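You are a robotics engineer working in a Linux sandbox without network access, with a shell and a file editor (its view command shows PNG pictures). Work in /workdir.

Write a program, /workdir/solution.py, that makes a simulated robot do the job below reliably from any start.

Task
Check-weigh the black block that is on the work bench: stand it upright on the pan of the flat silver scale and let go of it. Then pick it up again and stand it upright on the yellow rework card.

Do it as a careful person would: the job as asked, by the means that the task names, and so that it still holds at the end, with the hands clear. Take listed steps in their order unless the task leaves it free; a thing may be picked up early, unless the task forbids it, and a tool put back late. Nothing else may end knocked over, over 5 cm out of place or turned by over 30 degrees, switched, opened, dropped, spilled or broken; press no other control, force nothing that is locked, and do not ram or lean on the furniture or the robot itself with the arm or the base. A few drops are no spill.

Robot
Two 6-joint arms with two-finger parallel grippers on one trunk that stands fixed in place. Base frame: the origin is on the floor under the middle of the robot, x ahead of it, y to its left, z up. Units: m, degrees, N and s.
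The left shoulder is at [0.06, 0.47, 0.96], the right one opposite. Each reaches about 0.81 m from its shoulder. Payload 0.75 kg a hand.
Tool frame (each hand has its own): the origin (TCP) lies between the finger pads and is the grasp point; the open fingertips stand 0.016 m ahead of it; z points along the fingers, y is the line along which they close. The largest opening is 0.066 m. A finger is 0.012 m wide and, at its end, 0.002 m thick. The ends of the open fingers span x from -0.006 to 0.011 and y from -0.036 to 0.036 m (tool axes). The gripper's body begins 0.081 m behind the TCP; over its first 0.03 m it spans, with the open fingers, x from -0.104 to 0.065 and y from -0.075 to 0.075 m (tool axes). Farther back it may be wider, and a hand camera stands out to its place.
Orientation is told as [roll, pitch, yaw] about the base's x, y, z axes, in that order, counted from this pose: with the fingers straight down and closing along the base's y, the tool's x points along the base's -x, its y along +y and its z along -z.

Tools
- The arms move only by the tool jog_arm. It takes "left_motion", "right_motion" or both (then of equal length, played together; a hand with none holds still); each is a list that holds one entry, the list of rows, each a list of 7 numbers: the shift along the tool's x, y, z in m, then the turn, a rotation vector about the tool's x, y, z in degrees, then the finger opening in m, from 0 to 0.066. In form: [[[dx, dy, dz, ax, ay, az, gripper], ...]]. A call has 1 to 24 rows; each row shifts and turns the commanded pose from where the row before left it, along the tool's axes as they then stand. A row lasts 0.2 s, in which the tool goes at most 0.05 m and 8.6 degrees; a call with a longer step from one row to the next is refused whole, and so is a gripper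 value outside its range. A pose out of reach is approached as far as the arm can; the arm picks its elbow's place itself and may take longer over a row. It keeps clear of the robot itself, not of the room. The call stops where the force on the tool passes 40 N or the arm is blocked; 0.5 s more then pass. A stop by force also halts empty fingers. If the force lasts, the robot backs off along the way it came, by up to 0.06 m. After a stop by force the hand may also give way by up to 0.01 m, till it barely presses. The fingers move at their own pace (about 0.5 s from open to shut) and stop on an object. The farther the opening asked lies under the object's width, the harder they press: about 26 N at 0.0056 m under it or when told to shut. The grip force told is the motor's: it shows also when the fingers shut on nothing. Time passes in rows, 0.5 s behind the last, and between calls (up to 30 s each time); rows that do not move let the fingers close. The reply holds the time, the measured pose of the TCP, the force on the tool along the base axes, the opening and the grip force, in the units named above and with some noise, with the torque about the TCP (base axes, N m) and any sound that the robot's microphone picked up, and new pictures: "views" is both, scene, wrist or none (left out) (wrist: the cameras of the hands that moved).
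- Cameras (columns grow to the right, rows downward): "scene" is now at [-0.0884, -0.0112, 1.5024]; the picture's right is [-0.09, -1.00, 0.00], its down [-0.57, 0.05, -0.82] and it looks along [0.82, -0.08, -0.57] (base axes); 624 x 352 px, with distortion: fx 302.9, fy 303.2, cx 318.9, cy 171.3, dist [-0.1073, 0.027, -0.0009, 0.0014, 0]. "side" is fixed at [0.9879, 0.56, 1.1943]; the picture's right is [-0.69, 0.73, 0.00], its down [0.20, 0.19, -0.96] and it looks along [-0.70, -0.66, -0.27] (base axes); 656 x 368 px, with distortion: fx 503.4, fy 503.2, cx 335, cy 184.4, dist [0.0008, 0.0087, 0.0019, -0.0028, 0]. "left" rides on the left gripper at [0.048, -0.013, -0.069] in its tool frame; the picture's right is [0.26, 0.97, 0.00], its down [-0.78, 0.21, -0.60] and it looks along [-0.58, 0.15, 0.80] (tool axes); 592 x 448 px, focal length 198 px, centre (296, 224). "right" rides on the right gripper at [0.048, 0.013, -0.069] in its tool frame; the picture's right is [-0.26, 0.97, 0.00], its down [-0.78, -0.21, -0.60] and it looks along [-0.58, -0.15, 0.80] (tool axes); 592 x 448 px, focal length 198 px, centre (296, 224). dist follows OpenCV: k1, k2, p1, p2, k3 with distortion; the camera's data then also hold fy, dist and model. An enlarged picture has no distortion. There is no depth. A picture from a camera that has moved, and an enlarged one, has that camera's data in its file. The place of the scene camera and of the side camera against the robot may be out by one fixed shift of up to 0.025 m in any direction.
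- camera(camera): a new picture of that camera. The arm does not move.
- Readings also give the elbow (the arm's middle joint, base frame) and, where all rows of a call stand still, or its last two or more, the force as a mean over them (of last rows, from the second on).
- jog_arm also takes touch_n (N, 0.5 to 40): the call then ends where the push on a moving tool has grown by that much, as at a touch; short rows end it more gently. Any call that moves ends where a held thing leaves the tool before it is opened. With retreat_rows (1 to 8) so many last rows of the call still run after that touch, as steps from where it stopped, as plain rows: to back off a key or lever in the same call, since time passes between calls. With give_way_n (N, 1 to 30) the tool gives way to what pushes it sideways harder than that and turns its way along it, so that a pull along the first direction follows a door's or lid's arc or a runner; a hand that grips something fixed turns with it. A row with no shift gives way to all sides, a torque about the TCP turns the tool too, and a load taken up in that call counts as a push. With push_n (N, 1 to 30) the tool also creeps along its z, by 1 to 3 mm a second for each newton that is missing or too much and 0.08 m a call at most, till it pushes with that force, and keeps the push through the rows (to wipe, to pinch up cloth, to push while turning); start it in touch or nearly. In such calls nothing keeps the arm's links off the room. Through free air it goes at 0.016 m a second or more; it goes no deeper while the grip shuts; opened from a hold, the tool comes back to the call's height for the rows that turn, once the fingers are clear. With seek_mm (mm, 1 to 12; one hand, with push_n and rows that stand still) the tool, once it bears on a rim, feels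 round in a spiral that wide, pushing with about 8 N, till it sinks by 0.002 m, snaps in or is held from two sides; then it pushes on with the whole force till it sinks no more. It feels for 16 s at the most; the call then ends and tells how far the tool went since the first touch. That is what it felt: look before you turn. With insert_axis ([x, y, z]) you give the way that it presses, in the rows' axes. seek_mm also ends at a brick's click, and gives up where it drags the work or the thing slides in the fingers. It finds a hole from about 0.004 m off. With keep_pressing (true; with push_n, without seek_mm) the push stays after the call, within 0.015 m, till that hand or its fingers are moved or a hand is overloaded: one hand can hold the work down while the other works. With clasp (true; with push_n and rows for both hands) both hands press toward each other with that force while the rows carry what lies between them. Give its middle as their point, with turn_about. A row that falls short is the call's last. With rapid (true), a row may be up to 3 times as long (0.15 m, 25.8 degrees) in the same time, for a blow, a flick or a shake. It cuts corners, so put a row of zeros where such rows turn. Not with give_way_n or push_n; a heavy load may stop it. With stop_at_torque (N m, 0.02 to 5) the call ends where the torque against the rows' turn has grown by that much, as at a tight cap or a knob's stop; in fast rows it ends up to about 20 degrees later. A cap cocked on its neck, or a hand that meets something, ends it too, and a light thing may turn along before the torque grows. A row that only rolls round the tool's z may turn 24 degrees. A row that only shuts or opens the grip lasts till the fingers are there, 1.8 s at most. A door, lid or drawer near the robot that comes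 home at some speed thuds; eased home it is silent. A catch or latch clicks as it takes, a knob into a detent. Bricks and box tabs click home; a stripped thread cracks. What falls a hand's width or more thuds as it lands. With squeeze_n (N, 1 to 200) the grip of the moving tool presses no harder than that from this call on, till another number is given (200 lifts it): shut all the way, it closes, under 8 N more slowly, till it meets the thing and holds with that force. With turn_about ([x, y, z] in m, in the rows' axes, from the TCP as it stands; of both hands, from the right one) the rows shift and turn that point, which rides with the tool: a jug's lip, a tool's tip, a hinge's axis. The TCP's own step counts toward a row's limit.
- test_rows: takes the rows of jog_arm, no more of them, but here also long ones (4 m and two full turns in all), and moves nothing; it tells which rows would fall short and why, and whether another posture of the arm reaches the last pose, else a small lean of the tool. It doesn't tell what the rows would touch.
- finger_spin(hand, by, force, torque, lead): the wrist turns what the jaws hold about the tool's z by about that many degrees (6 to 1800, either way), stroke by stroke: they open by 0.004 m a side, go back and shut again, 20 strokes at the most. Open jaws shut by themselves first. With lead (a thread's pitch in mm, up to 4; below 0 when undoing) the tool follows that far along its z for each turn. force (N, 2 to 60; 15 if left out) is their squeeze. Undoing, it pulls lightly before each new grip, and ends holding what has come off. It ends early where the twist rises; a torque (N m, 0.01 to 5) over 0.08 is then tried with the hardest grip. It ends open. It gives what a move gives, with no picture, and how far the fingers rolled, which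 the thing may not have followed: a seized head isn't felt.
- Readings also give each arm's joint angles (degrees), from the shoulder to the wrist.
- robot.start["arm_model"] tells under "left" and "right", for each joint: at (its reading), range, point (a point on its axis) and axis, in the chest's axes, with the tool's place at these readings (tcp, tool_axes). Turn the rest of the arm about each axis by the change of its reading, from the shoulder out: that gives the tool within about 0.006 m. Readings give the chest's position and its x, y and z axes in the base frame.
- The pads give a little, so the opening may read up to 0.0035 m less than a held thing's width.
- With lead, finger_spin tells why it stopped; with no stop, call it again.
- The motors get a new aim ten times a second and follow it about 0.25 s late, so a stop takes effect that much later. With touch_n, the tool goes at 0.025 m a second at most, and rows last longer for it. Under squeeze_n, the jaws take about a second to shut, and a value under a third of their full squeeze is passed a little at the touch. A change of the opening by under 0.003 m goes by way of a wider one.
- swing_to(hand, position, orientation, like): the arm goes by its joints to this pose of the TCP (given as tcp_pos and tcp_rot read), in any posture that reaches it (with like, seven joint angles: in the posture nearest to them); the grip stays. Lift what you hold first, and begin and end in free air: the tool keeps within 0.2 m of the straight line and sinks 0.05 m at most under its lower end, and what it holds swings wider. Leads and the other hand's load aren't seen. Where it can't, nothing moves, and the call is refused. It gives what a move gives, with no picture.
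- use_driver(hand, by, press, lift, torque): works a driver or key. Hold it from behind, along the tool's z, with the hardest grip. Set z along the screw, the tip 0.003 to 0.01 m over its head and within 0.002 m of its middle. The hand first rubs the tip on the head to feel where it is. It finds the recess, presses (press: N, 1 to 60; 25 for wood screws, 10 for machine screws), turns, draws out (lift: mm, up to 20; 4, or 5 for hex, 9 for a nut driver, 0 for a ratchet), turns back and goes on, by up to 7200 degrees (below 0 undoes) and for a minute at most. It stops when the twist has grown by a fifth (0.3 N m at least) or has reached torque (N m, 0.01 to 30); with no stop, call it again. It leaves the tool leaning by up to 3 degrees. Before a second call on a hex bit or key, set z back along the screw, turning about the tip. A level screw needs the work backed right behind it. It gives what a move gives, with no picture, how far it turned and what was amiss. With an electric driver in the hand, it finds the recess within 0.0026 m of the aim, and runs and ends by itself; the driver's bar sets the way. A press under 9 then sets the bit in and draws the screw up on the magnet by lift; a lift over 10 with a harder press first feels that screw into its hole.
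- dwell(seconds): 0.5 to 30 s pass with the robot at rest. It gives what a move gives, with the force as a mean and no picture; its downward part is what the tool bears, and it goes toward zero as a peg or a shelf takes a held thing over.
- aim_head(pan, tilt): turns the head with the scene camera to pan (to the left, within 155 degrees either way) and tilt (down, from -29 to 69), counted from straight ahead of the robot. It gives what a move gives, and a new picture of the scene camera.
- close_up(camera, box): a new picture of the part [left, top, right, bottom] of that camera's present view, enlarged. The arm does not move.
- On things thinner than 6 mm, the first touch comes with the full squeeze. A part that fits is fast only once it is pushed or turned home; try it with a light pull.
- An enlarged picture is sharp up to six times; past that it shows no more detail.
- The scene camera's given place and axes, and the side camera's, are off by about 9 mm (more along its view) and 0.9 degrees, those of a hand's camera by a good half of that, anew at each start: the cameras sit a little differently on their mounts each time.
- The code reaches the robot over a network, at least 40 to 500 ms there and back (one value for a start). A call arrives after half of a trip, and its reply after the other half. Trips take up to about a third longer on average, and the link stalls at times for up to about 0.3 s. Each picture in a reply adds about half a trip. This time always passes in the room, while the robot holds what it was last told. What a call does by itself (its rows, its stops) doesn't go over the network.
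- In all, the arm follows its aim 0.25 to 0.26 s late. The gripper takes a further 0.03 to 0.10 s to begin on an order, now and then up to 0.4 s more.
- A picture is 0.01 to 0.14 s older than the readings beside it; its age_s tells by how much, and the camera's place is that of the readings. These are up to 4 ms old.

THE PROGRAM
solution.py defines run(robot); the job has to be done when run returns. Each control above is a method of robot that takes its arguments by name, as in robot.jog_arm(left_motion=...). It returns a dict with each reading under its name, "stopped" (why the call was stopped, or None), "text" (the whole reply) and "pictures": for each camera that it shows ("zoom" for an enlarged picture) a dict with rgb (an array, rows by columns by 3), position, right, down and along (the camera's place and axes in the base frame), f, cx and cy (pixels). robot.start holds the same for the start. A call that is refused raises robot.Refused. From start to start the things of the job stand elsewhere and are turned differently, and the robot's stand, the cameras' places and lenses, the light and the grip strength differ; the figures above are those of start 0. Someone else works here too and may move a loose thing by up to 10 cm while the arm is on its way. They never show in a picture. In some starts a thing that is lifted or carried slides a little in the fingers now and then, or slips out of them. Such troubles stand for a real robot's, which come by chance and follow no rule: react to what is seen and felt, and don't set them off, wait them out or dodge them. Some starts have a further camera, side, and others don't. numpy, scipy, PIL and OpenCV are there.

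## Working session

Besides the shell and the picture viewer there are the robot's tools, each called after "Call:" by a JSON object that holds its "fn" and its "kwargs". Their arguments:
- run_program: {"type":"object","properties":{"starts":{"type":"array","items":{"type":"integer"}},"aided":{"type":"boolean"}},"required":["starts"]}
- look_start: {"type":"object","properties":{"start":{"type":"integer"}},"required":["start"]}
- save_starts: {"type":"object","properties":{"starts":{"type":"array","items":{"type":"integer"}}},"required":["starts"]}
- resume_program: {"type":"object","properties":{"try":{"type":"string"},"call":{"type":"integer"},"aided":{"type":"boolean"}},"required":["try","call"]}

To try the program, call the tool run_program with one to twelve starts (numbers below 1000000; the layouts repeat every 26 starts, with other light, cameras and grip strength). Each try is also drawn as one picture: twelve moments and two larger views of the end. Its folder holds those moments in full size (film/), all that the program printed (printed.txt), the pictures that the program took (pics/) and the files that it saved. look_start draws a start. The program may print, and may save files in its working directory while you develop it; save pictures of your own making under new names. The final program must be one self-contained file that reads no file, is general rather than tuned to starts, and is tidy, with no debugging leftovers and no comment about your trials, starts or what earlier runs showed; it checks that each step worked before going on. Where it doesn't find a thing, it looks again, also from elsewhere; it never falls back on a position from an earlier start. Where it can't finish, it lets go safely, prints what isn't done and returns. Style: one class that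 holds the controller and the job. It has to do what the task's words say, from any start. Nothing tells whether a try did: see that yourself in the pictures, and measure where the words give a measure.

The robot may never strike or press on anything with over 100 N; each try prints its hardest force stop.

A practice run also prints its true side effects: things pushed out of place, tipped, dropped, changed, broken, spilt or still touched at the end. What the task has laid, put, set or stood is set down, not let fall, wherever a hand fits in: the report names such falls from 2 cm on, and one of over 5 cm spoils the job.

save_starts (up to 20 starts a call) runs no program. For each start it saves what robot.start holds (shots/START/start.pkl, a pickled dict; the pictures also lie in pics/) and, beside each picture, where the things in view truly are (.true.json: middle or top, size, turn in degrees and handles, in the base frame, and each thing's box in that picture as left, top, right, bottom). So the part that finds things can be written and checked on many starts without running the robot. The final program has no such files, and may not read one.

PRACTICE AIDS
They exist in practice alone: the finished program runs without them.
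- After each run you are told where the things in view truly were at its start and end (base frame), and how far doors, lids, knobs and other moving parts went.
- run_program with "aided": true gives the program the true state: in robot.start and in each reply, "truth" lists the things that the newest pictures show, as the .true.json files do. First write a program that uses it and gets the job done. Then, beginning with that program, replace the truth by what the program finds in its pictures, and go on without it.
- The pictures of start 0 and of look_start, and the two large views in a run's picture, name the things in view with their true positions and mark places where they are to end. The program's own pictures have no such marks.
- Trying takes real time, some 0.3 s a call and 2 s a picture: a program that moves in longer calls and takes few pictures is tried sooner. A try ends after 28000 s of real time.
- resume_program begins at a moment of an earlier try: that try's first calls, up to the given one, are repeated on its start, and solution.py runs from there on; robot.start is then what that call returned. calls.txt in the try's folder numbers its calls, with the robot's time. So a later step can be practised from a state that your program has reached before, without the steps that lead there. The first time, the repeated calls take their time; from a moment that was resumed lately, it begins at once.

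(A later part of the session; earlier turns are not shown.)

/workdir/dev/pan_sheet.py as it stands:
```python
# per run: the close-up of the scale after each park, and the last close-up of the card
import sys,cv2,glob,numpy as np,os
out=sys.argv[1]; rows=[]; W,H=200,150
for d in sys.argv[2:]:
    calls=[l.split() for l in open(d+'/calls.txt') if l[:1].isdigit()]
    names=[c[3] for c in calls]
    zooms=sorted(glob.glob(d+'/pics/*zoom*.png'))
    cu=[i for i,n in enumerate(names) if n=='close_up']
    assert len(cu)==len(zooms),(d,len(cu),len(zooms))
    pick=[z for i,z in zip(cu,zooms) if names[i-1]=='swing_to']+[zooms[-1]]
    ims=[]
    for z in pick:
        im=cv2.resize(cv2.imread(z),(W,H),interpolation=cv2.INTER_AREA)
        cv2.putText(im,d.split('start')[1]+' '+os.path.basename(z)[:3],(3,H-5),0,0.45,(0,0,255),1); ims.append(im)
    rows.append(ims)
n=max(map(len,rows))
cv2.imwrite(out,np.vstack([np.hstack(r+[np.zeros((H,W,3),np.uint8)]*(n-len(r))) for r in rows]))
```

View /tmp/a.png

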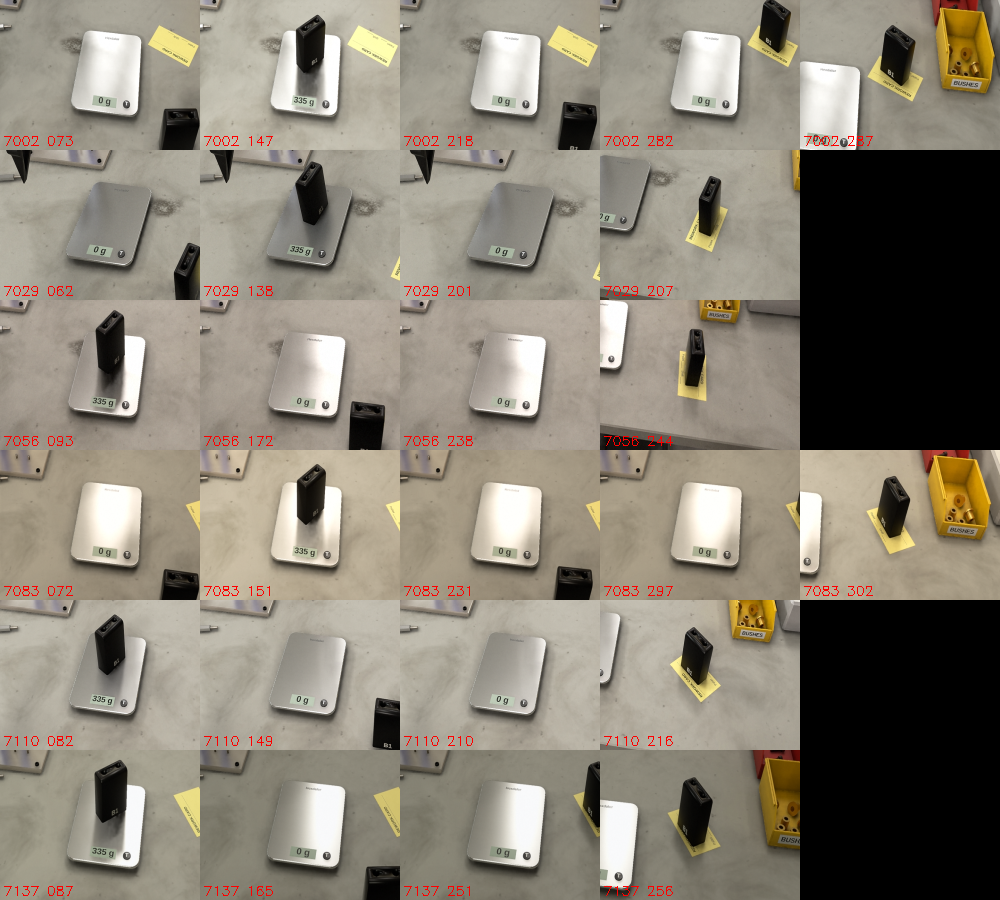

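View /tmp/b.png

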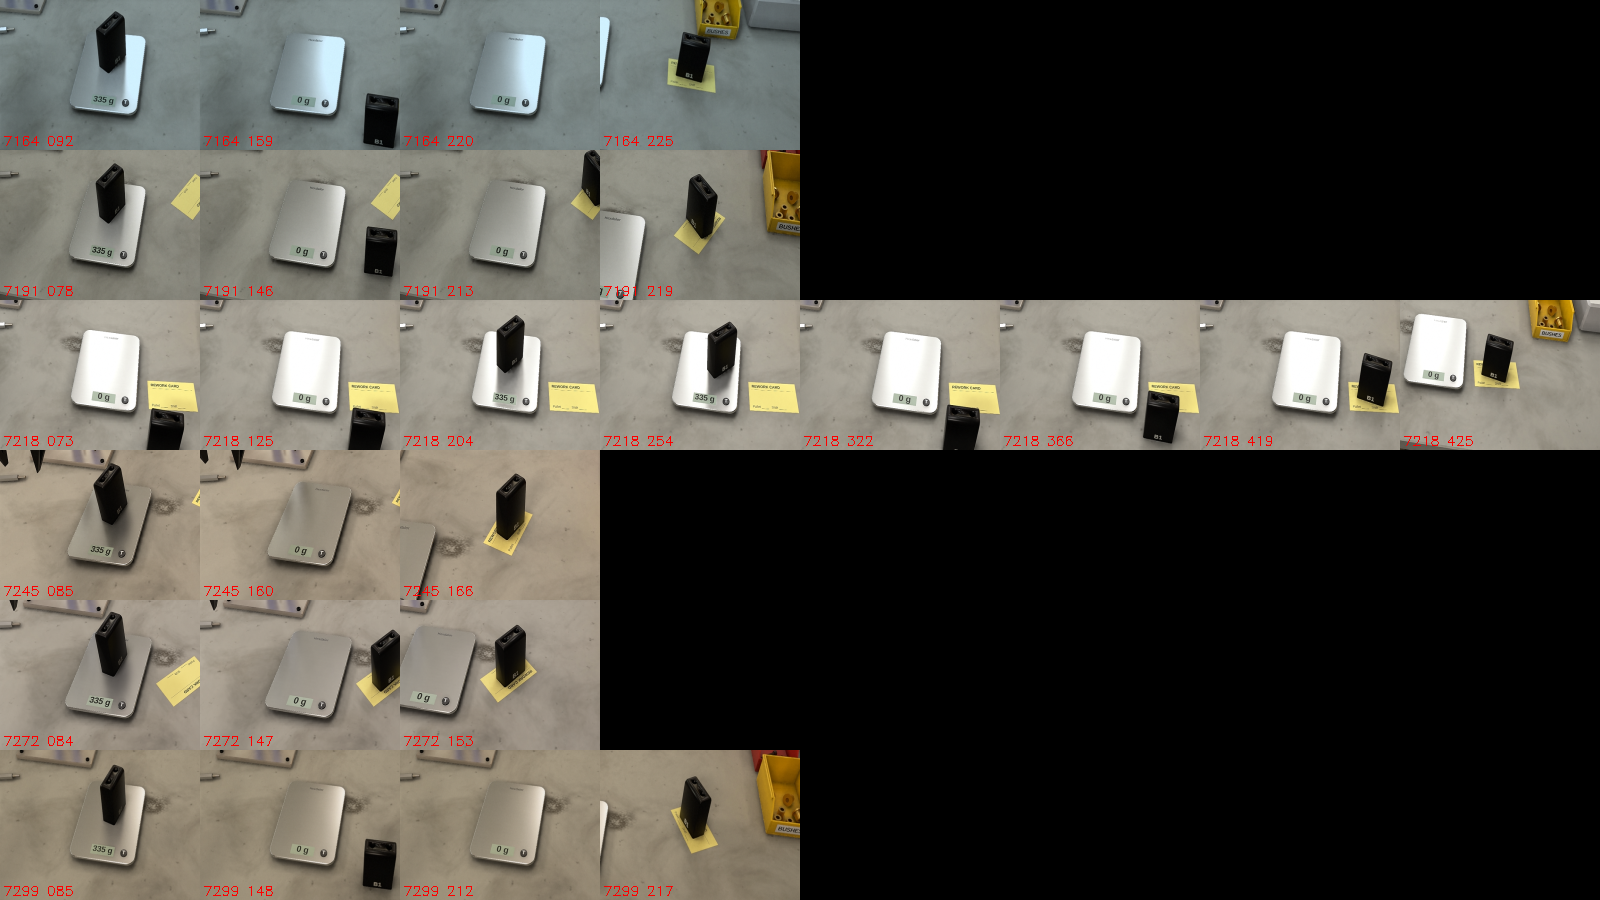

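Call:
{"fn": "run_program", "kwargs": {"starts": [8002,8029,8056,8083,8110,8137,8164,8191,8218,8245,8272,8299]}}

```text
start 8002: the program ran to its end; ended at 324 s after 215 calls; force stops 0; side effects: none; picture: runs/032_start8002/film.png
truly, at the start (base frame, m): black block middle [0.358, 0.0, 0.898], turned 95.0 degrees; parts scale pan top [0.548, 0.101, 0.868], turned -90.0 degrees; rework card middle [0.553, -0.107, 0.85], turned -85.0 degrees; parts scale tare button middle [0.444, 0.046, 0.869], slid to -0.0 (shut 0.0, open 0.002); parts scale middle [0.53, 0.101, 0.859], turned -90.0 degrees; pivot bush middle [0.678, -0.208, 0.863], turned -50.0 degrees; pivot bush middle [0.677, -0.253, 0.864], turned -76.0 degrees; parts bin middle [0.71, -0.22, 0.885], turned -90.0 degrees; pivot bush middle [0.722, -0.184, 0.864], turned -131.0 degrees; pivot bush middle [0.724, -0.239, 0.864], turned 34.0 degrees
truly, at the end (base frame, m): black block middle [0.554, -0.105, 0.898], turned 69.0 degrees; parts scale pan top [0.548, 0.101, 0.868], turned -90.0 degrees; rework card middle [0.553, -0.107, 0.85], turned -85.0 degrees; plug gauge middle [0.626, 0.456, 0.856], turned -78.0 degrees; oil cup middle [0.61, -0.62, 0.885], turned -90.0 degrees; stop button middle [0.725, -0.47, 0.943], slid to -0.0 (shut 0.0, open 0.004); line start button middle [0.725, -0.375, 0.943], slid to -0.0 (shut 0.0, open 0.004); reset button middle [0.725, -0.565, 0.943], slid to -0.0 (shut 0.0, open 0.004); pivot bush middle [0.648, -0.222, 0.863], turned -70.0 degrees; emergency stop button middle [0.725, -0.662, 0.965], slid to 0.0 (shut 0.0, open 0.007); pivot bush middle [0.677, -0.253, 0.864], turned -76.0 degrees
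truly, parts that move: parts scale tare button slides from 0 (shut) to 2 (open) mm: -0 at the start, -0 to -0 on the way, -0 at the end; stop button slides from 0 (shut) to 4 (open) mm: -0 at the start, -0 to -0 on the way, -0 at the end; line start button slides from 0 (shut) to 4 (open) mm: -0 at the start, -0 to -0 on the way, -0 at the end; reset button slides from 0 (shut) to 4 (open) mm: -0 at the start, -0 to -0 on the way, -0 at the end; emergency stop button slides from 0 (shut) to 7 (open) mm: 0 at the start, 0 to 0 on the way, 0 at the end; far belt button slides from 0 (shut) to 4 (open) mm: -0 at the start, -0 to -0 on the way, -0 at the end; line direction switch turns from -40 (shut) to 40 (open) degrees: -40 at the start, -40 to -40 on the way, -40 at the end
Done: the block was stood on the scale and now stands on the rework card.

start 8029: the program ran to its end; ended at 332 s after 275 calls; force stops 0; side effects: none; picture: runs/032_start8029/film.png
truly, at the start (base frame, m): black block middle [0.334, -0.176, 0.898], turned -13.0 degrees; parts scale pan top [0.548, 0.126, 0.868], turned -90.0 degrees; rework card middle [0.48, -0.085, 0.85], turned -109.0 degrees; parts scale tare button middle [0.444, 0.071, 0.869], slid to -0.0 (shut 0.0, open 0.002); parts scale middle [0.53, 0.126, 0.859], turned -90.0 degrees; pivot bush middle [0.678, -0.158, 0.863], turned -50.0 degrees; pivot bush middle [0.677, -0.203, 0.864], turned -76.0 degrees
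truly, at the end (base frame, m): black block middle [0.487, -0.083, 0.898], turned 68.0 degrees; parts scale pan top [0.548, 0.126, 0.868], turned -90.0 degrees; rework card middle [0.48, -0.085, 0.85], turned -109.0 degrees; oil cup middle [0.61, -0.57, 0.885], turned -90.0 degrees; plug gauge middle [0.626, 0.481, 0.856], turned -78.0 degrees; stop button middle [0.725, -0.42, 0.943], slid to -0.0 (shut 0.0, open 0.004); reset button middle [0.725, -0.515, 0.943], slid to -0.0 (shut 0.0, open 0.004); line start button middle [0.725, -0.325, 0.943], slid to -0.0 (shut 0.0, open 0.004); emergency stop button middle [0.725, -0.612, 0.965], slid to 0.0 (shut 0.0, open 0.007); parts scale middle [0.53, 0.126, 0.859], turned -90.0 degrees
truly, parts that move: parts scale tare button slides from 0 (shut) to 2 (open) mm: -0 at the start, -0 to -0 on the way, -0 at the end; stop button slides from 0 (shut) to 4 (open) mm: -0 at the start, -0 to -0 on the way, -0 at the end; reset button slides from 0 (shut) to 4 (open) mm: -0 at the start, -0 to -0 on the way, -0 at the end; line start button slides from 0 (shut) to 4 (open) mm: -0 at the start, -0 to -0 on the way, -0 at the end; emergency stop button slides from 0 (shut) to 7 (open) mm: 0 at the start, 0 to 0 on the way, 0 at the end; far belt button slides from 0 (shut) to 4 (open) mm: -0 at the start, -0 to -0 on the way, -0 at the end
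Done: the block was stood on the scale and now stands on the rework card.

start 8056: the program ran to its end; ended at 216 s after 212 calls; force stops 0; side effects: none; picture: runs/032_start8056/film.png
truly, at the start (base frame, m): black block middle [0.361, -0.078, 0.898], turned -23.0 degrees; parts scale pan top [0.498, 0.219, 0.868], turned -90.0 degrees; rework card middle [0.577, -0.082, 0.85], turned -35.0 degrees; parts scale tare button middle [0.394, 0.164, 0.869], slid to -0.0 (shut 0.0, open 0.002); parts scale middle [0.48, 0.219, 0.859], turned -90.0 degrees; pivot bush middle [0.602, -0.242, 0.863], turned -90.0 degrees; pivot bush middle [0.628, -0.258, 0.863], turned -50.0 degrees
truly, at the end (base frame, m): black block middle [0.583, -0.078, 0.898], turned -147.0 degrees; parts scale pan top [0.498, 0.219, 0.868], turned -90.0 degrees; rework card middle [0.577, -0.082, 0.85], turned -35.0 degrees; line start button middle [0.675, -0.425, 0.943], slid to -0.0 (shut 0.0, open 0.004); plug gauge middle [0.576, 0.574, 0.856], turned -78.0 degrees; parts scale middle [0.48, 0.219, 0.859], turned -90.0 degrees; stop button middle [0.675, -0.52, 0.943], slid to -0.0 (shut 0.0, open 0.004); oil cup middle [0.56, -0.67, 0.885], turned -90.0 degrees; parts scale tare button middle [0.394, 0.164, 0.869], slid to -0.0 (shut 0.0, open 0.002); pivot bush middle [0.598, -0.272, 0.863], turned -70.0 degrees; pivot bush middle [0.627, -0.303, 0.864], turned -76.0 degrees; reset button middle [0.675, -0.615, 0.943], slid to -0.0 (shut 0.0, open 0.004); pivot bush middle [0.602, -0.242, 0.863], turned -90.0 degrees; pivot bush middle [0.628, -0.258, 0.863], turned -50.0 degrees; parts bin middle [0.66, -0.27, 0.885], turned -90.0 degrees; pivot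 bush middle [0.674, -0.29, 0.864], turned 34.0 degrees
truly, parts that move: parts scale tare button slides from 0 (shut) to 2 (open) mm: -0 at the start, -0 to -0 on the way, -0 at the end; line start button slides from 0 (shut) to 4 (open) mm: -0 at the start, -0 to -0 on the way, -0 at the end; reset button slides from 0 (shut) to 4 (open) mm: -0 at the start, -0 to -0 on the way, -0 at the end; emergency stop button slides from 0 (shut) to 7 (open) mm: 0 at the start, 0 to 0 on the way, 0 at the end; far belt button slides from 0 (shut) to 4 (open) mm: -0 at the start, -0 to -0 on the way, -0 at the end; stop button slides from 0 (shut) to 4 (open) mm: -0 at the start, -0 to -0 on the way, -0 at the end; line direction switch turns from -40 (shut) to 40 (open) degrees: -40 at the start, -40 to -40 on the way, -40 at the end
Done: the block was stood on the scale and now stands on the rework card.

start 8083: the program ran to its end; ended at 277 s after 243 calls; force stops 0; side effects: none; picture: runs/032_start8083/film.png
truly, at the start (base frame, m): black block middle [0.434, -0.044, 0.898], turned 83.0 degrees; parts scale pan top [0.548, 0.264, 0.868], turned -90.0 degrees; rework card middle [0.588, 0.03, 0.85], turned 164.0 degrees; parts scale tare button middle [0.444, 0.209, 0.869], slid to -0.0 (shut 0.0, open 0.002); parts scale middle [0.53, 0.264, 0.859], turned -90.0 degrees; pivot bush middle [0.652, -0.192, 0.863], turned -90.0 degrees; pivot bush middle [0.648, -0.222, 0.863], turned -70.0 degrees; pivot bush middle [0.678, -0.208, 0.863], turned -50.0 degrees; pivot bush middle [0.677, -0.253, 0.864], turned -76.0 degrees; parts bin middle [0.71, -0.22, 0.885], turned -90.0 degrees; pivot bush middle [0.722, -0.185, 0.864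], turned -131.0 degrees; pivot bush middle [0.724, -0.24, 0.864], turned 34.0 degrees
truly, at the end (base frame, m): black block middle [0.592, 0.025, 0.898], turned 147.0 degrees; parts scale pan top [0.548, 0.264, 0.868], turned -90.0 degrees; rework card middle [0.588, 0.03, 0.85], turned 164.0 degrees; parts scale tare button middle [0.444, 0.209, 0.869], slid to -0.0 (shut 0.0, open 0.002); parts scale middle [0.53, 0.264, 0.859], turned -90.0 degrees; oil cup middle [0.61, -0.62, 0.885], turned -90.0 degrees; plug gauge middle [0.626, 0.619, 0.856], turned -78.0 degrees; stop button middle [0.725, -0.47, 0.943], slid to -0.0 (shut 0.0, open 0.004); line start button middle [0.725, -0.375, 0.943], slid to -0.0 (shut 0.0, open 0.004); reset button middle [0.725, -0.565, 0.943], slid to -0.0 (shut 0.0, open 0.004); pivot bush middle [0.648, -0.222, 0.863], turned -70.0 degrees; pivot bush middle [0.677, -0.253, 0.864], turned -76.0 degrees; emergency stop button middle [0.725, -0.662, 0.965], slid to 0.0 (shut 0.0, open 0.007)
truly, parts that move: parts scale tare button slides from 0 (shut) to 2 (open) mm: -0 at the start, -0 to -0 on the way, -0 at the end; stop button slides from 0 (shut) to 4 (open) mm: -0 at the start, -0 to -0 on the way, -0 at the end; line start button slides from 0 (shut) to 4 (open) mm: -0 at the start, -0 to -0 on the way, -0 at the end; emergency stop button slides from 0 (shut) to 7 (open) mm: 0 at the start, 0 to 0 on the way, 0 at the end; reset button slides from 0 (shut) to 4 (open) mm: -0 at the start, -0 to -0 on the way, -0 at the end
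Done: the block was stood on the scale and now stands on the rework card.

start 8110: the program ran to its end; ended at 431 s after 295 calls; force stops 0; side effects: none; picture: runs/032_start8110/film.png
truly, at the start (base frame, m): black block middle [0.43, -0.156, 0.898], turned -74.0 degrees; parts scale pan top [0.598, 0.126, 0.868], turned -90.0 degrees; rework card middle [0.602, -0.053, 0.85], turned -100.0 degrees; parts scale tare button middle [0.494, 0.071, 0.869], slid to -0.0 (shut 0.0, open 0.002); parts scale middle [0.58, 0.126, 0.859], turned -90.0 degrees; pivot bush middle [0.727, -0.203, 0.864], turned -76.0 degrees; pivot bush middle [0.728, -0.158, 0.863], turned -50.0 degrees; line start button middle [0.775, -0.325, 0.943], slid to -0.0 (shut 0.0, open 0.004); parts bin middle [0.76, -0.17, 0.885], turned -90.0 degrees
truly, at the end (base frame, m): black block middle [0.608, -0.05, 0.898], turned -133.0 degrees; parts scale pan top [0.598, 0.126, 0.868], turned -90.0 degrees; rework card middle [0.602, -0.053, 0.85], turned -100.0 degrees; oil cup middle [0.66, -0.57, 0.885], turned -90.0 degrees; plug gauge middle [0.676, 0.481, 0.856], turned -78.0 degrees; stop button middle [0.775, -0.42, 0.943], slid to -0.0 (shut 0.0, open 0.004); reset button middle [0.775, -0.515, 0.943], slid to -0.0 (shut 0.0, open 0.004)
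truly, parts that move: parts scale tare button slides from 0 (shut) to 2 (open) mm: -0 at the start, -0 to -0 on the way, -0 at the end; line start button slides from 0 (shut) to 4 (open) mm: -0 at the start, -0 to -0 on the way, -0 at the end; stop button slides from 0 (shut) to 4 (open) mm: -0 at the start, -0 to -0 on the way, -0 at the end; reset button slides from 0 (shut) to 4 (open) mm: -0 at the start, -0 to -0 on the way, -0 at the end; line direction switch turns from -40 (shut) to 40 (open) degrees: -40 at the start, -40 to -40 on the way, -40 at the end
the block has slid in the right hand
the block has slid in the left hand
Done: the block was stood on the scale and now stands on the rework card.

start 8137: the program ran to its end; ended at 228 s after 193 calls; force stops 0; side effects: none; picture: runs/032_start8137/film.png
truly, at the start (base frame, m): black block middle [0.34, 0.128, 0.898], turned 163.0 degrees; parts scale pan top [0.548, 0.212, 0.868], turned -90.0 degrees; rework card middle [0.575, -0.022, 0.85], turned -132.0 degrees; parts scale tare button middle [0.444, 0.157, 0.869], slid to -0.0 (shut 0.0, open 0.002); parts scale middle [0.53, 0.212, 0.859], turned -90.0 degrees
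truly, at the end (base frame, m): black block middle [0.576, -0.019, 0.898], turned 45.0 degrees; parts scale pan top [0.548, 0.212, 0.868], turned -90.0 degrees; rework card middle [0.575, -0.022, 0.85], turned -132.0 degrees; oil cup middle [0.61, -0.57, 0.885], turned -90.0 degrees; parts scale middle [0.53, 0.212, 0.859], turned -90.0 degrees; plug gauge middle [0.626, 0.567, 0.856], turned -78.0 degrees; parts scale tare button middle [0.444, 0.157, 0.869], slid to -0.0 (shut 0.0, open 0.002); stop button middle [0.725, -0.42, 0.943], slid to -0.0 (shut 0.0, open 0.004); reset button middle [0.725, -0.515, 0.943], slid to -0.0 (shut 0.0, open 0.004); line start button middle [0.725, -0.325, 0.943], slid to -0.0 (shut 0.0, open 0.004); emergency stop button middle [0.725, -0.612, 0.965], slid to 0.0 (shut 0.0, open 0.007)
truly, parts that move: parts scale tare button slides from 0 (shut) to 2 (open) mm: -0 at the start, -0 to -0 on the way, -0 at the end; stop button slides from 0 (shut) to 4 (open) mm: -0 at the start, -0 to -0 on the way, -0 at the end; reset button slides from 0 (shut) to 4 (open) mm: -0 at the start, -0 to -0 on the way, -0 at the end; line start button slides from 0 (shut) to 4 (open) mm: -0 at the start, -0 to -0 on the way, -0 at the end; emergency stop button slides from 0 (shut) to 7 (open) mm: 0 at the start, 0 to 0 on the way, 0 at the end; far belt button slides from 0 (shut) to 4 (open) mm: -0 at the start, -0 to -0 on the way, -0 at the end
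Done: the block was stood on the scale and now stands on the rework card.

start 8164: the program ran to its end; ended at 148 s after 152 calls; force stops 0; side effects: none; picture: runs/032_start8164/film.png
truly, at the start (base frame, m): black block middle [0.452, 0.044, 0.898], turned 142.0 degrees; parts scale pan top [0.509, 0.28, 0.868], turned -90.0 degrees; rework card middle [0.542, 0.061, 0.85], turned -82.0 degrees; parts scale middle [0.491, 0.28, 0.859], turned -90.0 degrees; parts scale tare button middle [0.405, 0.225, 0.869], slid to -0.0 (shut 0.0, open 0.002); oil cup middle [0.66, -0.57, 0.885], turned -90.0 degrees; air valve lever middle [0.64, -0.759, 0.849], turned to 0.0 degrees (shut 0.0, open 90.0); plug gauge middle [0.587, 0.635, 0.856], turned -78.0 degrees; emergency stop button middle [0.775, -0.612, 0.965], slid to 0.0 (shut 0.0, open 0.007); reset button middle [0.775, -0.515, 0.943], slid to -0.0 (shut 0.0, open 0.004)
truly, at the end (base frame, m): black block middle [0.543, 0.055, 0.898], turned 128.0 degrees; parts scale pan top [0.509, 0.28, 0.868], turned -90.0 degrees; rework card middle [0.542, 0.061, 0.85], turned -82.0 degrees; parts scale middle [0.491, 0.28, 0.859], turned -90.0 degrees; parts scale tare button middle [0.405, 0.225, 0.869], slid to -0.0 (shut 0.0, open 0.002); plug gauge middle [0.587, 0.635, 0.856], turned -78.0 degrees; oil cup middle [0.66, -0.57, 0.885], turned -90.0 degrees; stop button middle [0.775, -0.42, 0.943], slid to -0.0 (shut 0.0, open 0.004)
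truly, parts that move: parts scale tare button slides from 0 (shut) to 2 (open) mm: -0 at the start, -0 to -0 on the way, -0 at the end; air valve lever turns from 0 (shut) to 90 (open) degrees: 0 at the start, 0 to 0 on the way, 0 at the end; emergency stop button slides from 0 (shut) to 7 (open) mm: 0 at the start, 0 to 0 on the way, 0 at the end; reset button slides from 0 (shut) to 4 (open) mm: -0 at the start, -0 to -0 on the way, -0 at the end; stop button slides from 0 (shut) to 4 (open) mm: -0 at the start, -0 to -0 on the way, -0 at the end; line start button slides from 0 (shut) to 4 (open) mm: -0 at the start, -0 to -0 on the way, -0 at the end
Done: the block was stood on the scale and now stands on the rework card.

start 8191: the program ran to its end; ended at 221 s after 199 calls; force stops 0; side effects: none; picture: runs/032_start8191/film.png
truly, at the start (base frame, m): black block middle [0.358, 0.067, 0.898], turned -59.0 degrees; parts scale pan top [0.548, 0.174, 0.868], turned -90.0 degrees; rework card middle [0.604, -0.053, 0.85], turned -137.0 degrees; parts scale tare button middle [0.444, 0.119, 0.869], slid to -0.0 (shut 0.0, open 0.002); parts scale middle [0.53, 0.174, 0.859], turned -90.0 degrees
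truly, at the end (base frame, m): black block middle [0.607, -0.048, 0.898], turned -140.0 degrees; parts scale pan top [0.548, 0.174, 0.868], turned -90.0 degrees; rework card middle [0.604, -0.053, 0.85], turned -137.0 degrees; oil cup middle [0.61, -0.62, 0.885], turned -90.0 degrees; plug gauge middle [0.626, 0.529, 0.856], turned -78.0 degrees; stop button middle [0.725, -0.47, 0.943], slid to -0.0 (shut 0.0, open 0.004); line start button middle [0.725, -0.375, 0.943], slid to -0.0 (shut 0.0, open 0.004); parts scale middle [0.53, 0.174, 0.859], turned -90.0 degrees; reset button middle [0.725, -0.565, 0.943], slid to -0.0 (shut 0.0, open 0.004); parts scale tare button middle [0.444, 0.119, 0.869], slid to -0.0 (shut 0.0, open 0.002); pivot bush middle [0.648, -0.222, 0.863], turned -70.0 degrees; emergency stop button middle [0.725, -0.662, 0.965], slid to 0.0 (shut 0.0, open 0.007); pivot bush middle [0.677, -0.253, 0.864], turned -76.0 degrees
truly, parts that move: parts scale tare button slides from 0 (shut) to 2 (open) mm: -0 at the start, -0 to -0 on the way, -0 at the end; stop button slides from 0 (shut) to 4 (open) mm: -0 at the start, -0 to -0 on the way, -0 at the end; line start button slides from 0 (shut) to 4 (open) mm: -0 at the start, -0 to -0 on the way, -0 at the end; reset button slides from 0 (shut) to 4 (open) mm: -0 at the start, -0 to -0 on the way, -0 at the end; emergency stop button slides from 0 (shut) to 7 (open) mm: 0 at the start, 0 to 0 on the way, 0 at the end; far belt button slides from 0 (shut) to 4 (open) mm: -0 at the start, -0 to -0 on the way, -0 at the end
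Done: the block was stood on the scale and now stands on the rework card.

start 8218: the program ran to its end; ended at 171 s after 141 calls; force stops 0; side effects: none; picture: runs/032_start8218/film.png
truly, at the start (base frame, m): black block middle [0.323, 0.152, 0.898], turned -158.0 degrees; parts scale pan top [0.548, 0.31, 0.868], turned -90.0 degrees; rework card middle [0.483, 0.013, 0.85], turned 162.0 degrees; parts scale tare button middle [0.444, 0.255, 0.869], slid to -0.0 (shut 0.0, open 0.002); parts scale middle [0.53, 0.31, 0.859], turned -90.0 degrees
truly, at the end (base frame, m): black block middle [0.486, 0.009, 0.898], turned 151.0 degrees; parts scale pan top [0.548, 0.31, 0.868], turned -90.0 degrees; rework card middle [0.483, 0.013, 0.85], turned 163.0 degrees; parts scale tare button middle [0.444, 0.255, 0.869], slid to -0.0 (shut 0.0, open 0.002); parts scale middle [0.53, 0.31, 0.859], turned -90.0 degrees; oil cup middle [0.61, -0.62, 0.885], turned -90.0 degrees; stop button middle [0.725, -0.47, 0.943], slid to -0.0 (shut 0.0, open 0.004); line start button middle [0.725, -0.375, 0.943], slid to -0.0 (shut 0.0, open 0.004); reset button middle [0.725, -0.565, 0.943], slid to -0.0 (shut 0.0, open 0.004); plug gauge middle [0.626, 0.665, 0.856], turned -78.0 degrees; pivot bush middle [0.648, -0.222, 0.863], turned -70.0 degrees; pivot bush middle [0.677, -0.253, 0.864], turned -76.0 degrees; emergency stop button middle [0.725, -0.662, 0.965], slid to 0.0 (shut 0.0, open 0.007)
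truly, parts that move: parts scale tare button slides from 0 (shut) to 2 (open) mm: -0 at the start, -0 to -0 on the way, -0 at the end; stop button slides from 0 (shut) to 4 (open) mm: -0 at the start, -0 to -0 on the way, -0 at the end; line start button slides from 0 (shut) to 4 (open) mm: -0 at the start, -0 to -0 on the way, -0 at the end; reset button slides from 0 (shut) to 4 (open) mm: -0 at the start, -0 to -0 on the way, -0 at the end; emergency stop button slides from 0 (shut) to 7 (open) mm: 0 at the start, 0 to 0 on the way, 0 at the end
Done: the block was stood on the scale and now stands on the rework card.

start 8245: the program ran to its end; ended at 309 s after 223 calls; force stops 0; side effects: none; picture: runs/032_start8245/film.png
truly, at the start (base frame, m): black block middle [0.435, -0.009, 0.898], turned 82.0 degrees; parts scale pan top [0.548, 0.128, 0.868], turned -90.0 degrees; rework card middle [0.498, -0.135, 0.85], turned -22.0 degrees; parts scale tare button middle [0.444, 0.073, 0.869], slid to -0.0 (shut 0.0, open 0.002); parts scale middle [0.53, 0.128, 0.859], turned -90.0 degrees; pivot bush middle [0.648, -0.222, 0.863], turned -70.0 degrees
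truly, at the end (base frame, m): black block middle [0.501, -0.131, 0.898], turned -11.0 degrees; parts scale pan top [0.548, 0.128, 0.868], turned -90.0 degrees; rework card middle [0.498, -0.135, 0.85], turned -22.0 degrees; plug gauge middle [0.626, 0.483, 0.856], turned -78.0 degrees; oil cup middle [0.61, -0.62, 0.885], turned -90.0 degrees; stop button middle [0.725, -0.47, 0.943], slid to -0.0 (shut 0.0, open 0.004); line start button middle [0.725, -0.375, 0.943], slid to -0.0 (shut 0.0, open 0.004); reset button middle [0.725, -0.565, 0.943], slid to -0.0 (shut 0.0, open 0.004); parts scale middle [0.53, 0.128, 0.859], turned -90.0 degrees; pivot bush middle [0.648, -0.222, 0.863], turned -70.0 degrees; emergency stop button middle [0.725, -0.662, 0.965], slid to 0.0 (shut 0.0, open 0.007); pivot bush middle [0.677, -0.253, 0.864], turned -76.0 degrees
truly, parts that move: parts scale tare button slides from 0 (shut) to 2 (open) mm: -0 at the start, -0 to -0 on the way, -0 at the end; stop button slides from 0 (shut) to 4 (open) mm: -0 at the start, -0 to -0 on the way, -0 at the end; line start button slides from 0 (shut) to 4 (open) mm: -0 at the start, -0 to -0 on the way, -0 at the end; emergency stop button slides from 0 (shut) to 7 (open) mm: 0 at the start, 0 to 0 on the way, 0 at the end; reset button slides from 0 (shut) to 4 (open) mm: -0 at the start, -0 to -0 on the way, -0 at the end; far belt button slides from 0 (shut) to 4 (open) mm: -0 at the start, -0 to -0 on the way, -0 at the end
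Done: the block was stood on the scale and now stands on the rework card.

start 8272: the program ran to its end; ended at 286 s after 210 calls; force stops 0; side effects: none; picture: runs/032_start8272/film.png
truly, at the start (base frame, m): black block middle [0.356, 0.087, 0.898], turned 155.0 degrees; parts scale pan top [0.548, 0.127, 0.868], turned -90.0 degrees; rework card middle [0.5, -0.188, 0.85], turned 27.0 degrees; parts scale tare button middle [0.444, 0.072, 0.869], slid to -0.0 (shut 0.0, open 0.002); parts scale middle [0.53, 0.127, 0.859], turned -90.0 degrees; pivot bush middle [0.652, -0.192, 0.863], turned -90.0 degrees; pivot bush middle [0.678, -0.208, 0.863], turned -50.0 degrees; pivot bush middle [0.677, -0.253, 0.864], turned -76.0 degrees; parts bin middle [0.71, -0.22, 0.885], turned -90.0 degrees; pivot bush middle [0.722, -0.185, 0.864], turned -131.0 degrees; pivot bush middle [0.724, -0.24, 0.864], turned 34.0 degrees
truly, at the end (base frame, m): black block middle [0.507, -0.188, 0.898], turned 30.0 degrees; parts scale pan top [0.548, 0.127, 0.868], turned -90.0 degrees; rework card middle [0.5, -0.188, 0.85], turned 27.0 degrees; plug gauge middle [0.626, 0.482, 0.856], turned -78.0 degrees; oil cup middle [0.61, -0.62, 0.885], turned -90.0 degrees; stop button middle [0.725, -0.47, 0.943], slid to -0.0 (shut 0.0, open 0.004); line start button middle [0.725, -0.375, 0.943], slid to -0.0 (shut 0.0, open 0.004); reset button middle [0.725, -0.565, 0.943], slid to -0.0 (shut 0.0, open 0.004); pivot bush middle [0.648, -0.222, 0.863], turned -70.0 degrees; parts scale middle [0.53, 0.127, 0.859], turned -90.0 degrees; pivot bush middle [0.677, -0.253, 0.864], turned -76.0 degrees; emergency stop button middle [0.725, -0.662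, 0.965], slid to 0.0 (shut 0.0, open 0.007)
truly, parts that move: parts scale tare button slides from 0 (shut) to 2 (open) mm: -0 at the start, -0 to -0 on the way, -0 at the end; line start button slides from 0 (shut) to 4 (open) mm: -0 at the start, -0 to -0 on the way, -0 at the end; emergency stop button slides from 0 (shut) to 7 (open) mm: 0 at the start, 0 to 0 on the way, 0 at the end; stop button slides from 0 (shut) to 4 (open) mm: -0 at the start, -0 to -0 on the way, -0 at the end; reset button slides from 0 (shut) to 4 (open) mm: -0 at the start, -0 to -0 on the way, -0 at the end; far belt button slides from 0 (shut) to 4 (open) mm: -0 at the start, -0 to -0 on the way, -0 at the end
Done: the block was stood on the scale and now stands on the rework card.

start 8299: the program ran to its end; ended at 252 s after 247 calls; force stops 0; side effects: none; picture: runs/032_start8299/film.png
truly, at the start (base frame, m): black block middle [0.31, 0.006, 0.898], turned -157.0 degrees; parts scale pan top [0.537, 0.23, 0.868], turned -90.0 degrees; rework card middle [0.464, -0.069, 0.85], turned -21.0 degrees; parts scale tare button middle [0.433, 0.175, 0.869], slid to -0.0 (shut 0.0, open 0.002); pivot bush middle [0.602, -0.192, 0.863], turned -90.0 degrees; pivot bush middle [0.598, -0.222, 0.863], turned -70.0 degrees; parts scale middle [0.519, 0.23, 0.859], turned -90.0 degrees; pivot bush middle [0.628, -0.208, 0.863], turned -50.0 degrees; pivot bush middle [0.627, -0.253, 0.864], turned -76.0 degrees; parts bin middle [0.66, -0.22, 0.885], turned -90.0 degrees; pivot bush middle [0.672, -0.185, 0.864], turned -131.0 degrees; pivot bush middle [0.674, -0.24, 0.864], turned 34.0 degrees; line start button middle [0.675, -0.375, 0.943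], slid to -0.0 (shut 0.0, open 0.004)
truly, at the end (base frame, m): black block middle [0.468, -0.073, 0.898], turned -47.0 degrees; parts scale pan top [0.537, 0.23, 0.868], turned -90.0 degrees; rework card middle [0.464, -0.069, 0.85], turned -21.0 degrees; oil cup middle [0.56, -0.62, 0.885], turned -90.0 degrees; stop button middle [0.675, -0.47, 0.943], slid to -0.0 (shut 0.0, open 0.004); line start button middle [0.675, -0.375, 0.943], slid to -0.0 (shut 0.0, open 0.004); parts scale middle [0.519, 0.23, 0.859], turned -90.0 degrees; parts scale tare button middle [0.433, 0.175, 0.869], slid to -0.0 (shut 0.0, open 0.002); reset button middle [0.675, -0.565, 0.943], slid to -0.0 (shut 0.0, open 0.004); plug gauge middle [0.615, 0.585, 0.856], turned -78.0 degrees; emergency stop button middle [0.675, -0.662, 0.965], slid to 0.0 (shut 0.0, open 0.007); pivot bush middle [0.598, -0.222, 0.863], turned -70.0 degrees; pivot bush middle [0.627, -0.253, 0.864], turned -76.0 degrees; pivot bush middle [0.602, -0.192, 0.863], turned -90.0 degrees; pivot bush middle [0.628, -0.208, 0.863], turned -50.0 degrees; near belt button middle [0.765, -0.47, 0.943], slid to -0.0 (shut 0.0, open 0.004)
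truly, parts that move: parts scale tare button slides from 0 (shut) to 2 (open) mm: -0 at the start, -0 to -0 on the way, -0 at the end; line start button slides from 0 (shut) to 4 (open) mm: -0 at the start, -0 to -0 on the way, -0 at the end; stop button slides from 0 (shut) to 4 (open) mm: -0 at the start, -0 to -0 on the way, -0 at the end; reset button slides from 0 (shut) to 4 (open) mm: -0 at the start, -0 to -0 on the way, -0 at the end; emergency stop button slides from 0 (shut) to 7 (open) mm: 0 at the start, 0 to 0 on the way, 0 at the end; near belt button slides from 0 (shut) to 4 (open) mm: -0 at the start, -0 to -0 on the way, -0 at the end; far belt button slides from 0 (shut) to 4 (open) mm: -0 at the start, -0 to -0 on the way, -0 at the end
the block has slid in the left hand
Done: the block was stood on the scale and now stands on the rework card.
```

```bash
cd /workdir && python3 dev/pan_sheet.py /tmp/a.png $(ls -d runs/032_* | head -6) && python3 dev/pan_sheet.py /tmp/b.png $(ls -d runs/032_* | tail -6); python3 - <<'E'
import cv2,numpy as np
a,b=cv2.imread('/tmp/a.png'),cv2.imread('/tmp/b.png'); cv2.imwrite('/tmp/c.png',np.hstack([a,b]))
E
cmp solution.py dev/final_v5.py && echo same-as-tested; grep -nE "open\(|pickle|DEV|truth|imread" solution.py; grep -c "" solution.py; echo; for d in runs/029_* runs/03[012]_*; do n=$(grep -c slid $d/printed.txt); o=$(grep -vc "has slid\|^Done" $d/printed.txt); [ $n -gt 0 -o $o -gt 0 ] && echo "$d slides $n other $o"; done
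```

```text
same-as-tested
1022

runs/029_start5137 slides 4 other 0
runs/029_start5191 slides 1 other 0
runs/030_start6056 slides 2 other 0
runs/030_start6110 slides 3 other 0
runs/030_start6218 slides 1 other 0
runs/031_start7029 slides 1 other 0
runs/031_start7218 slides 3 other 0
runs/032_start8110 slides 2 other 0
runs/032_start8299 slides 1 other 0
```

View /tmp/c.png

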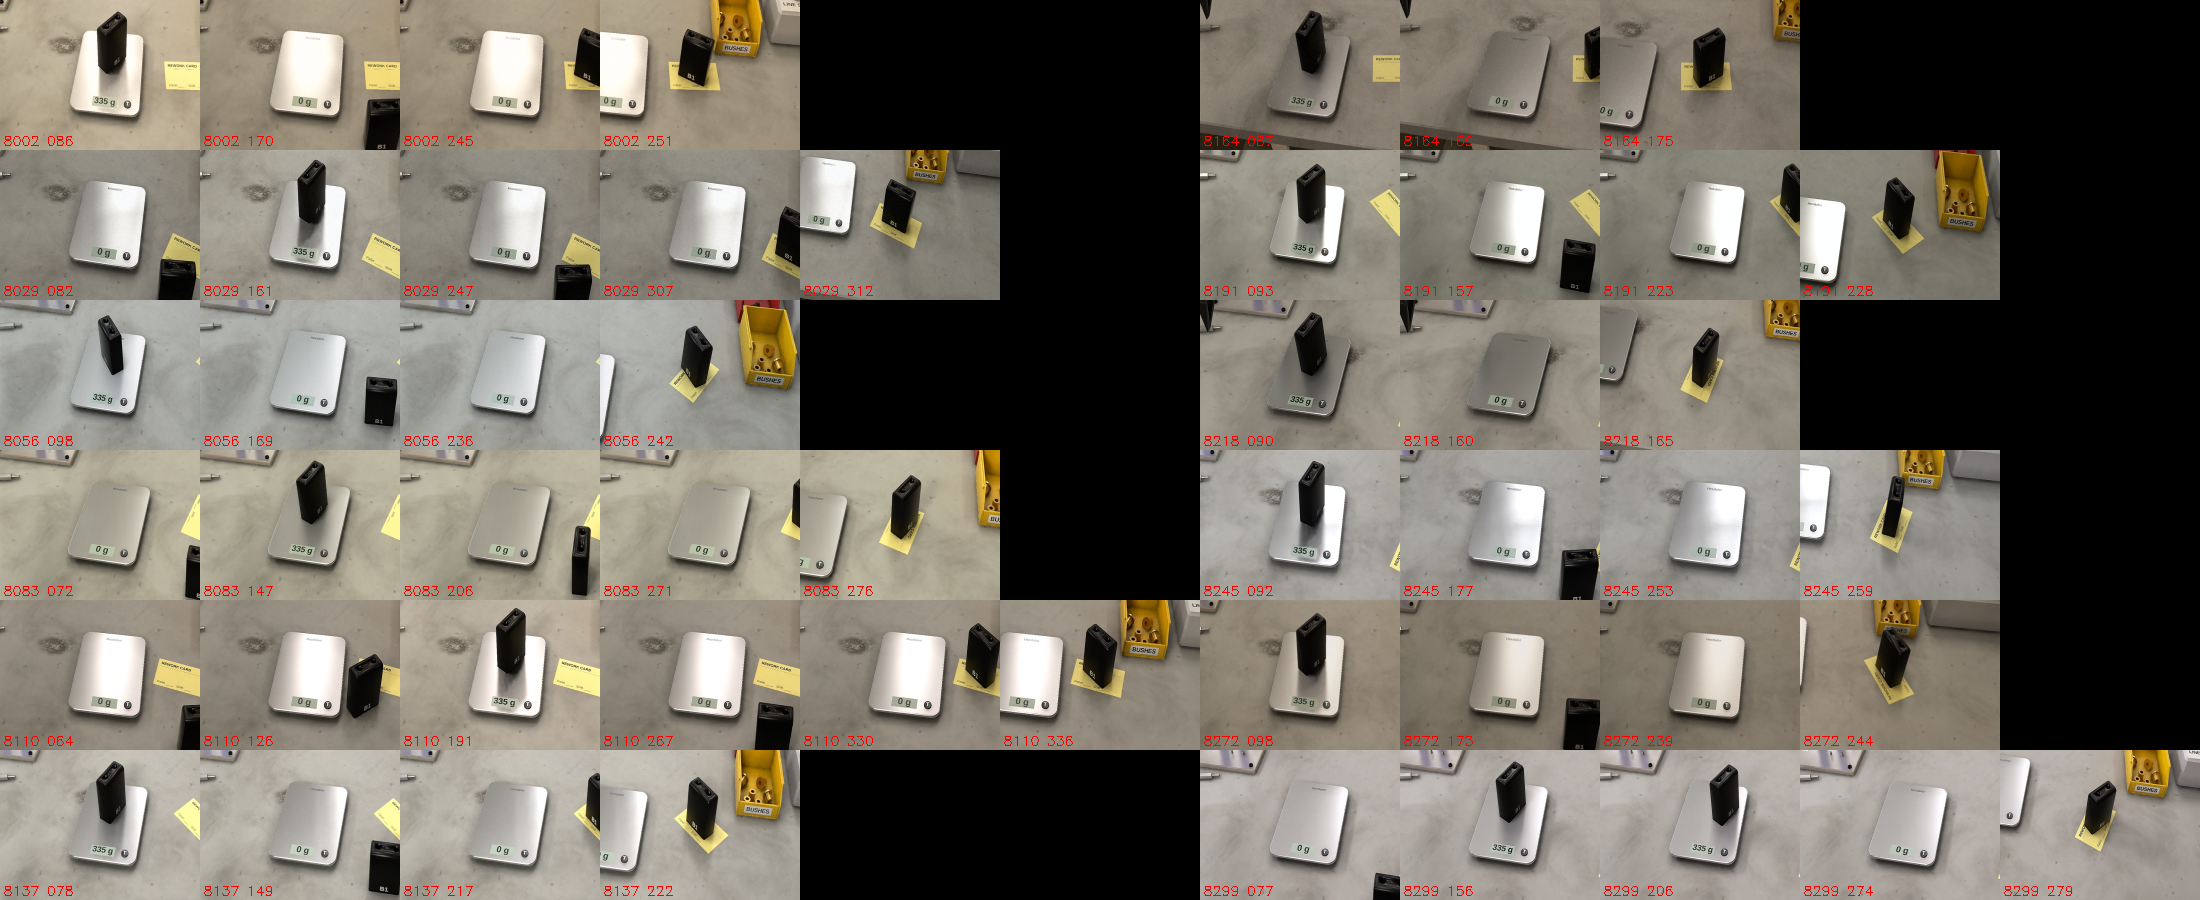

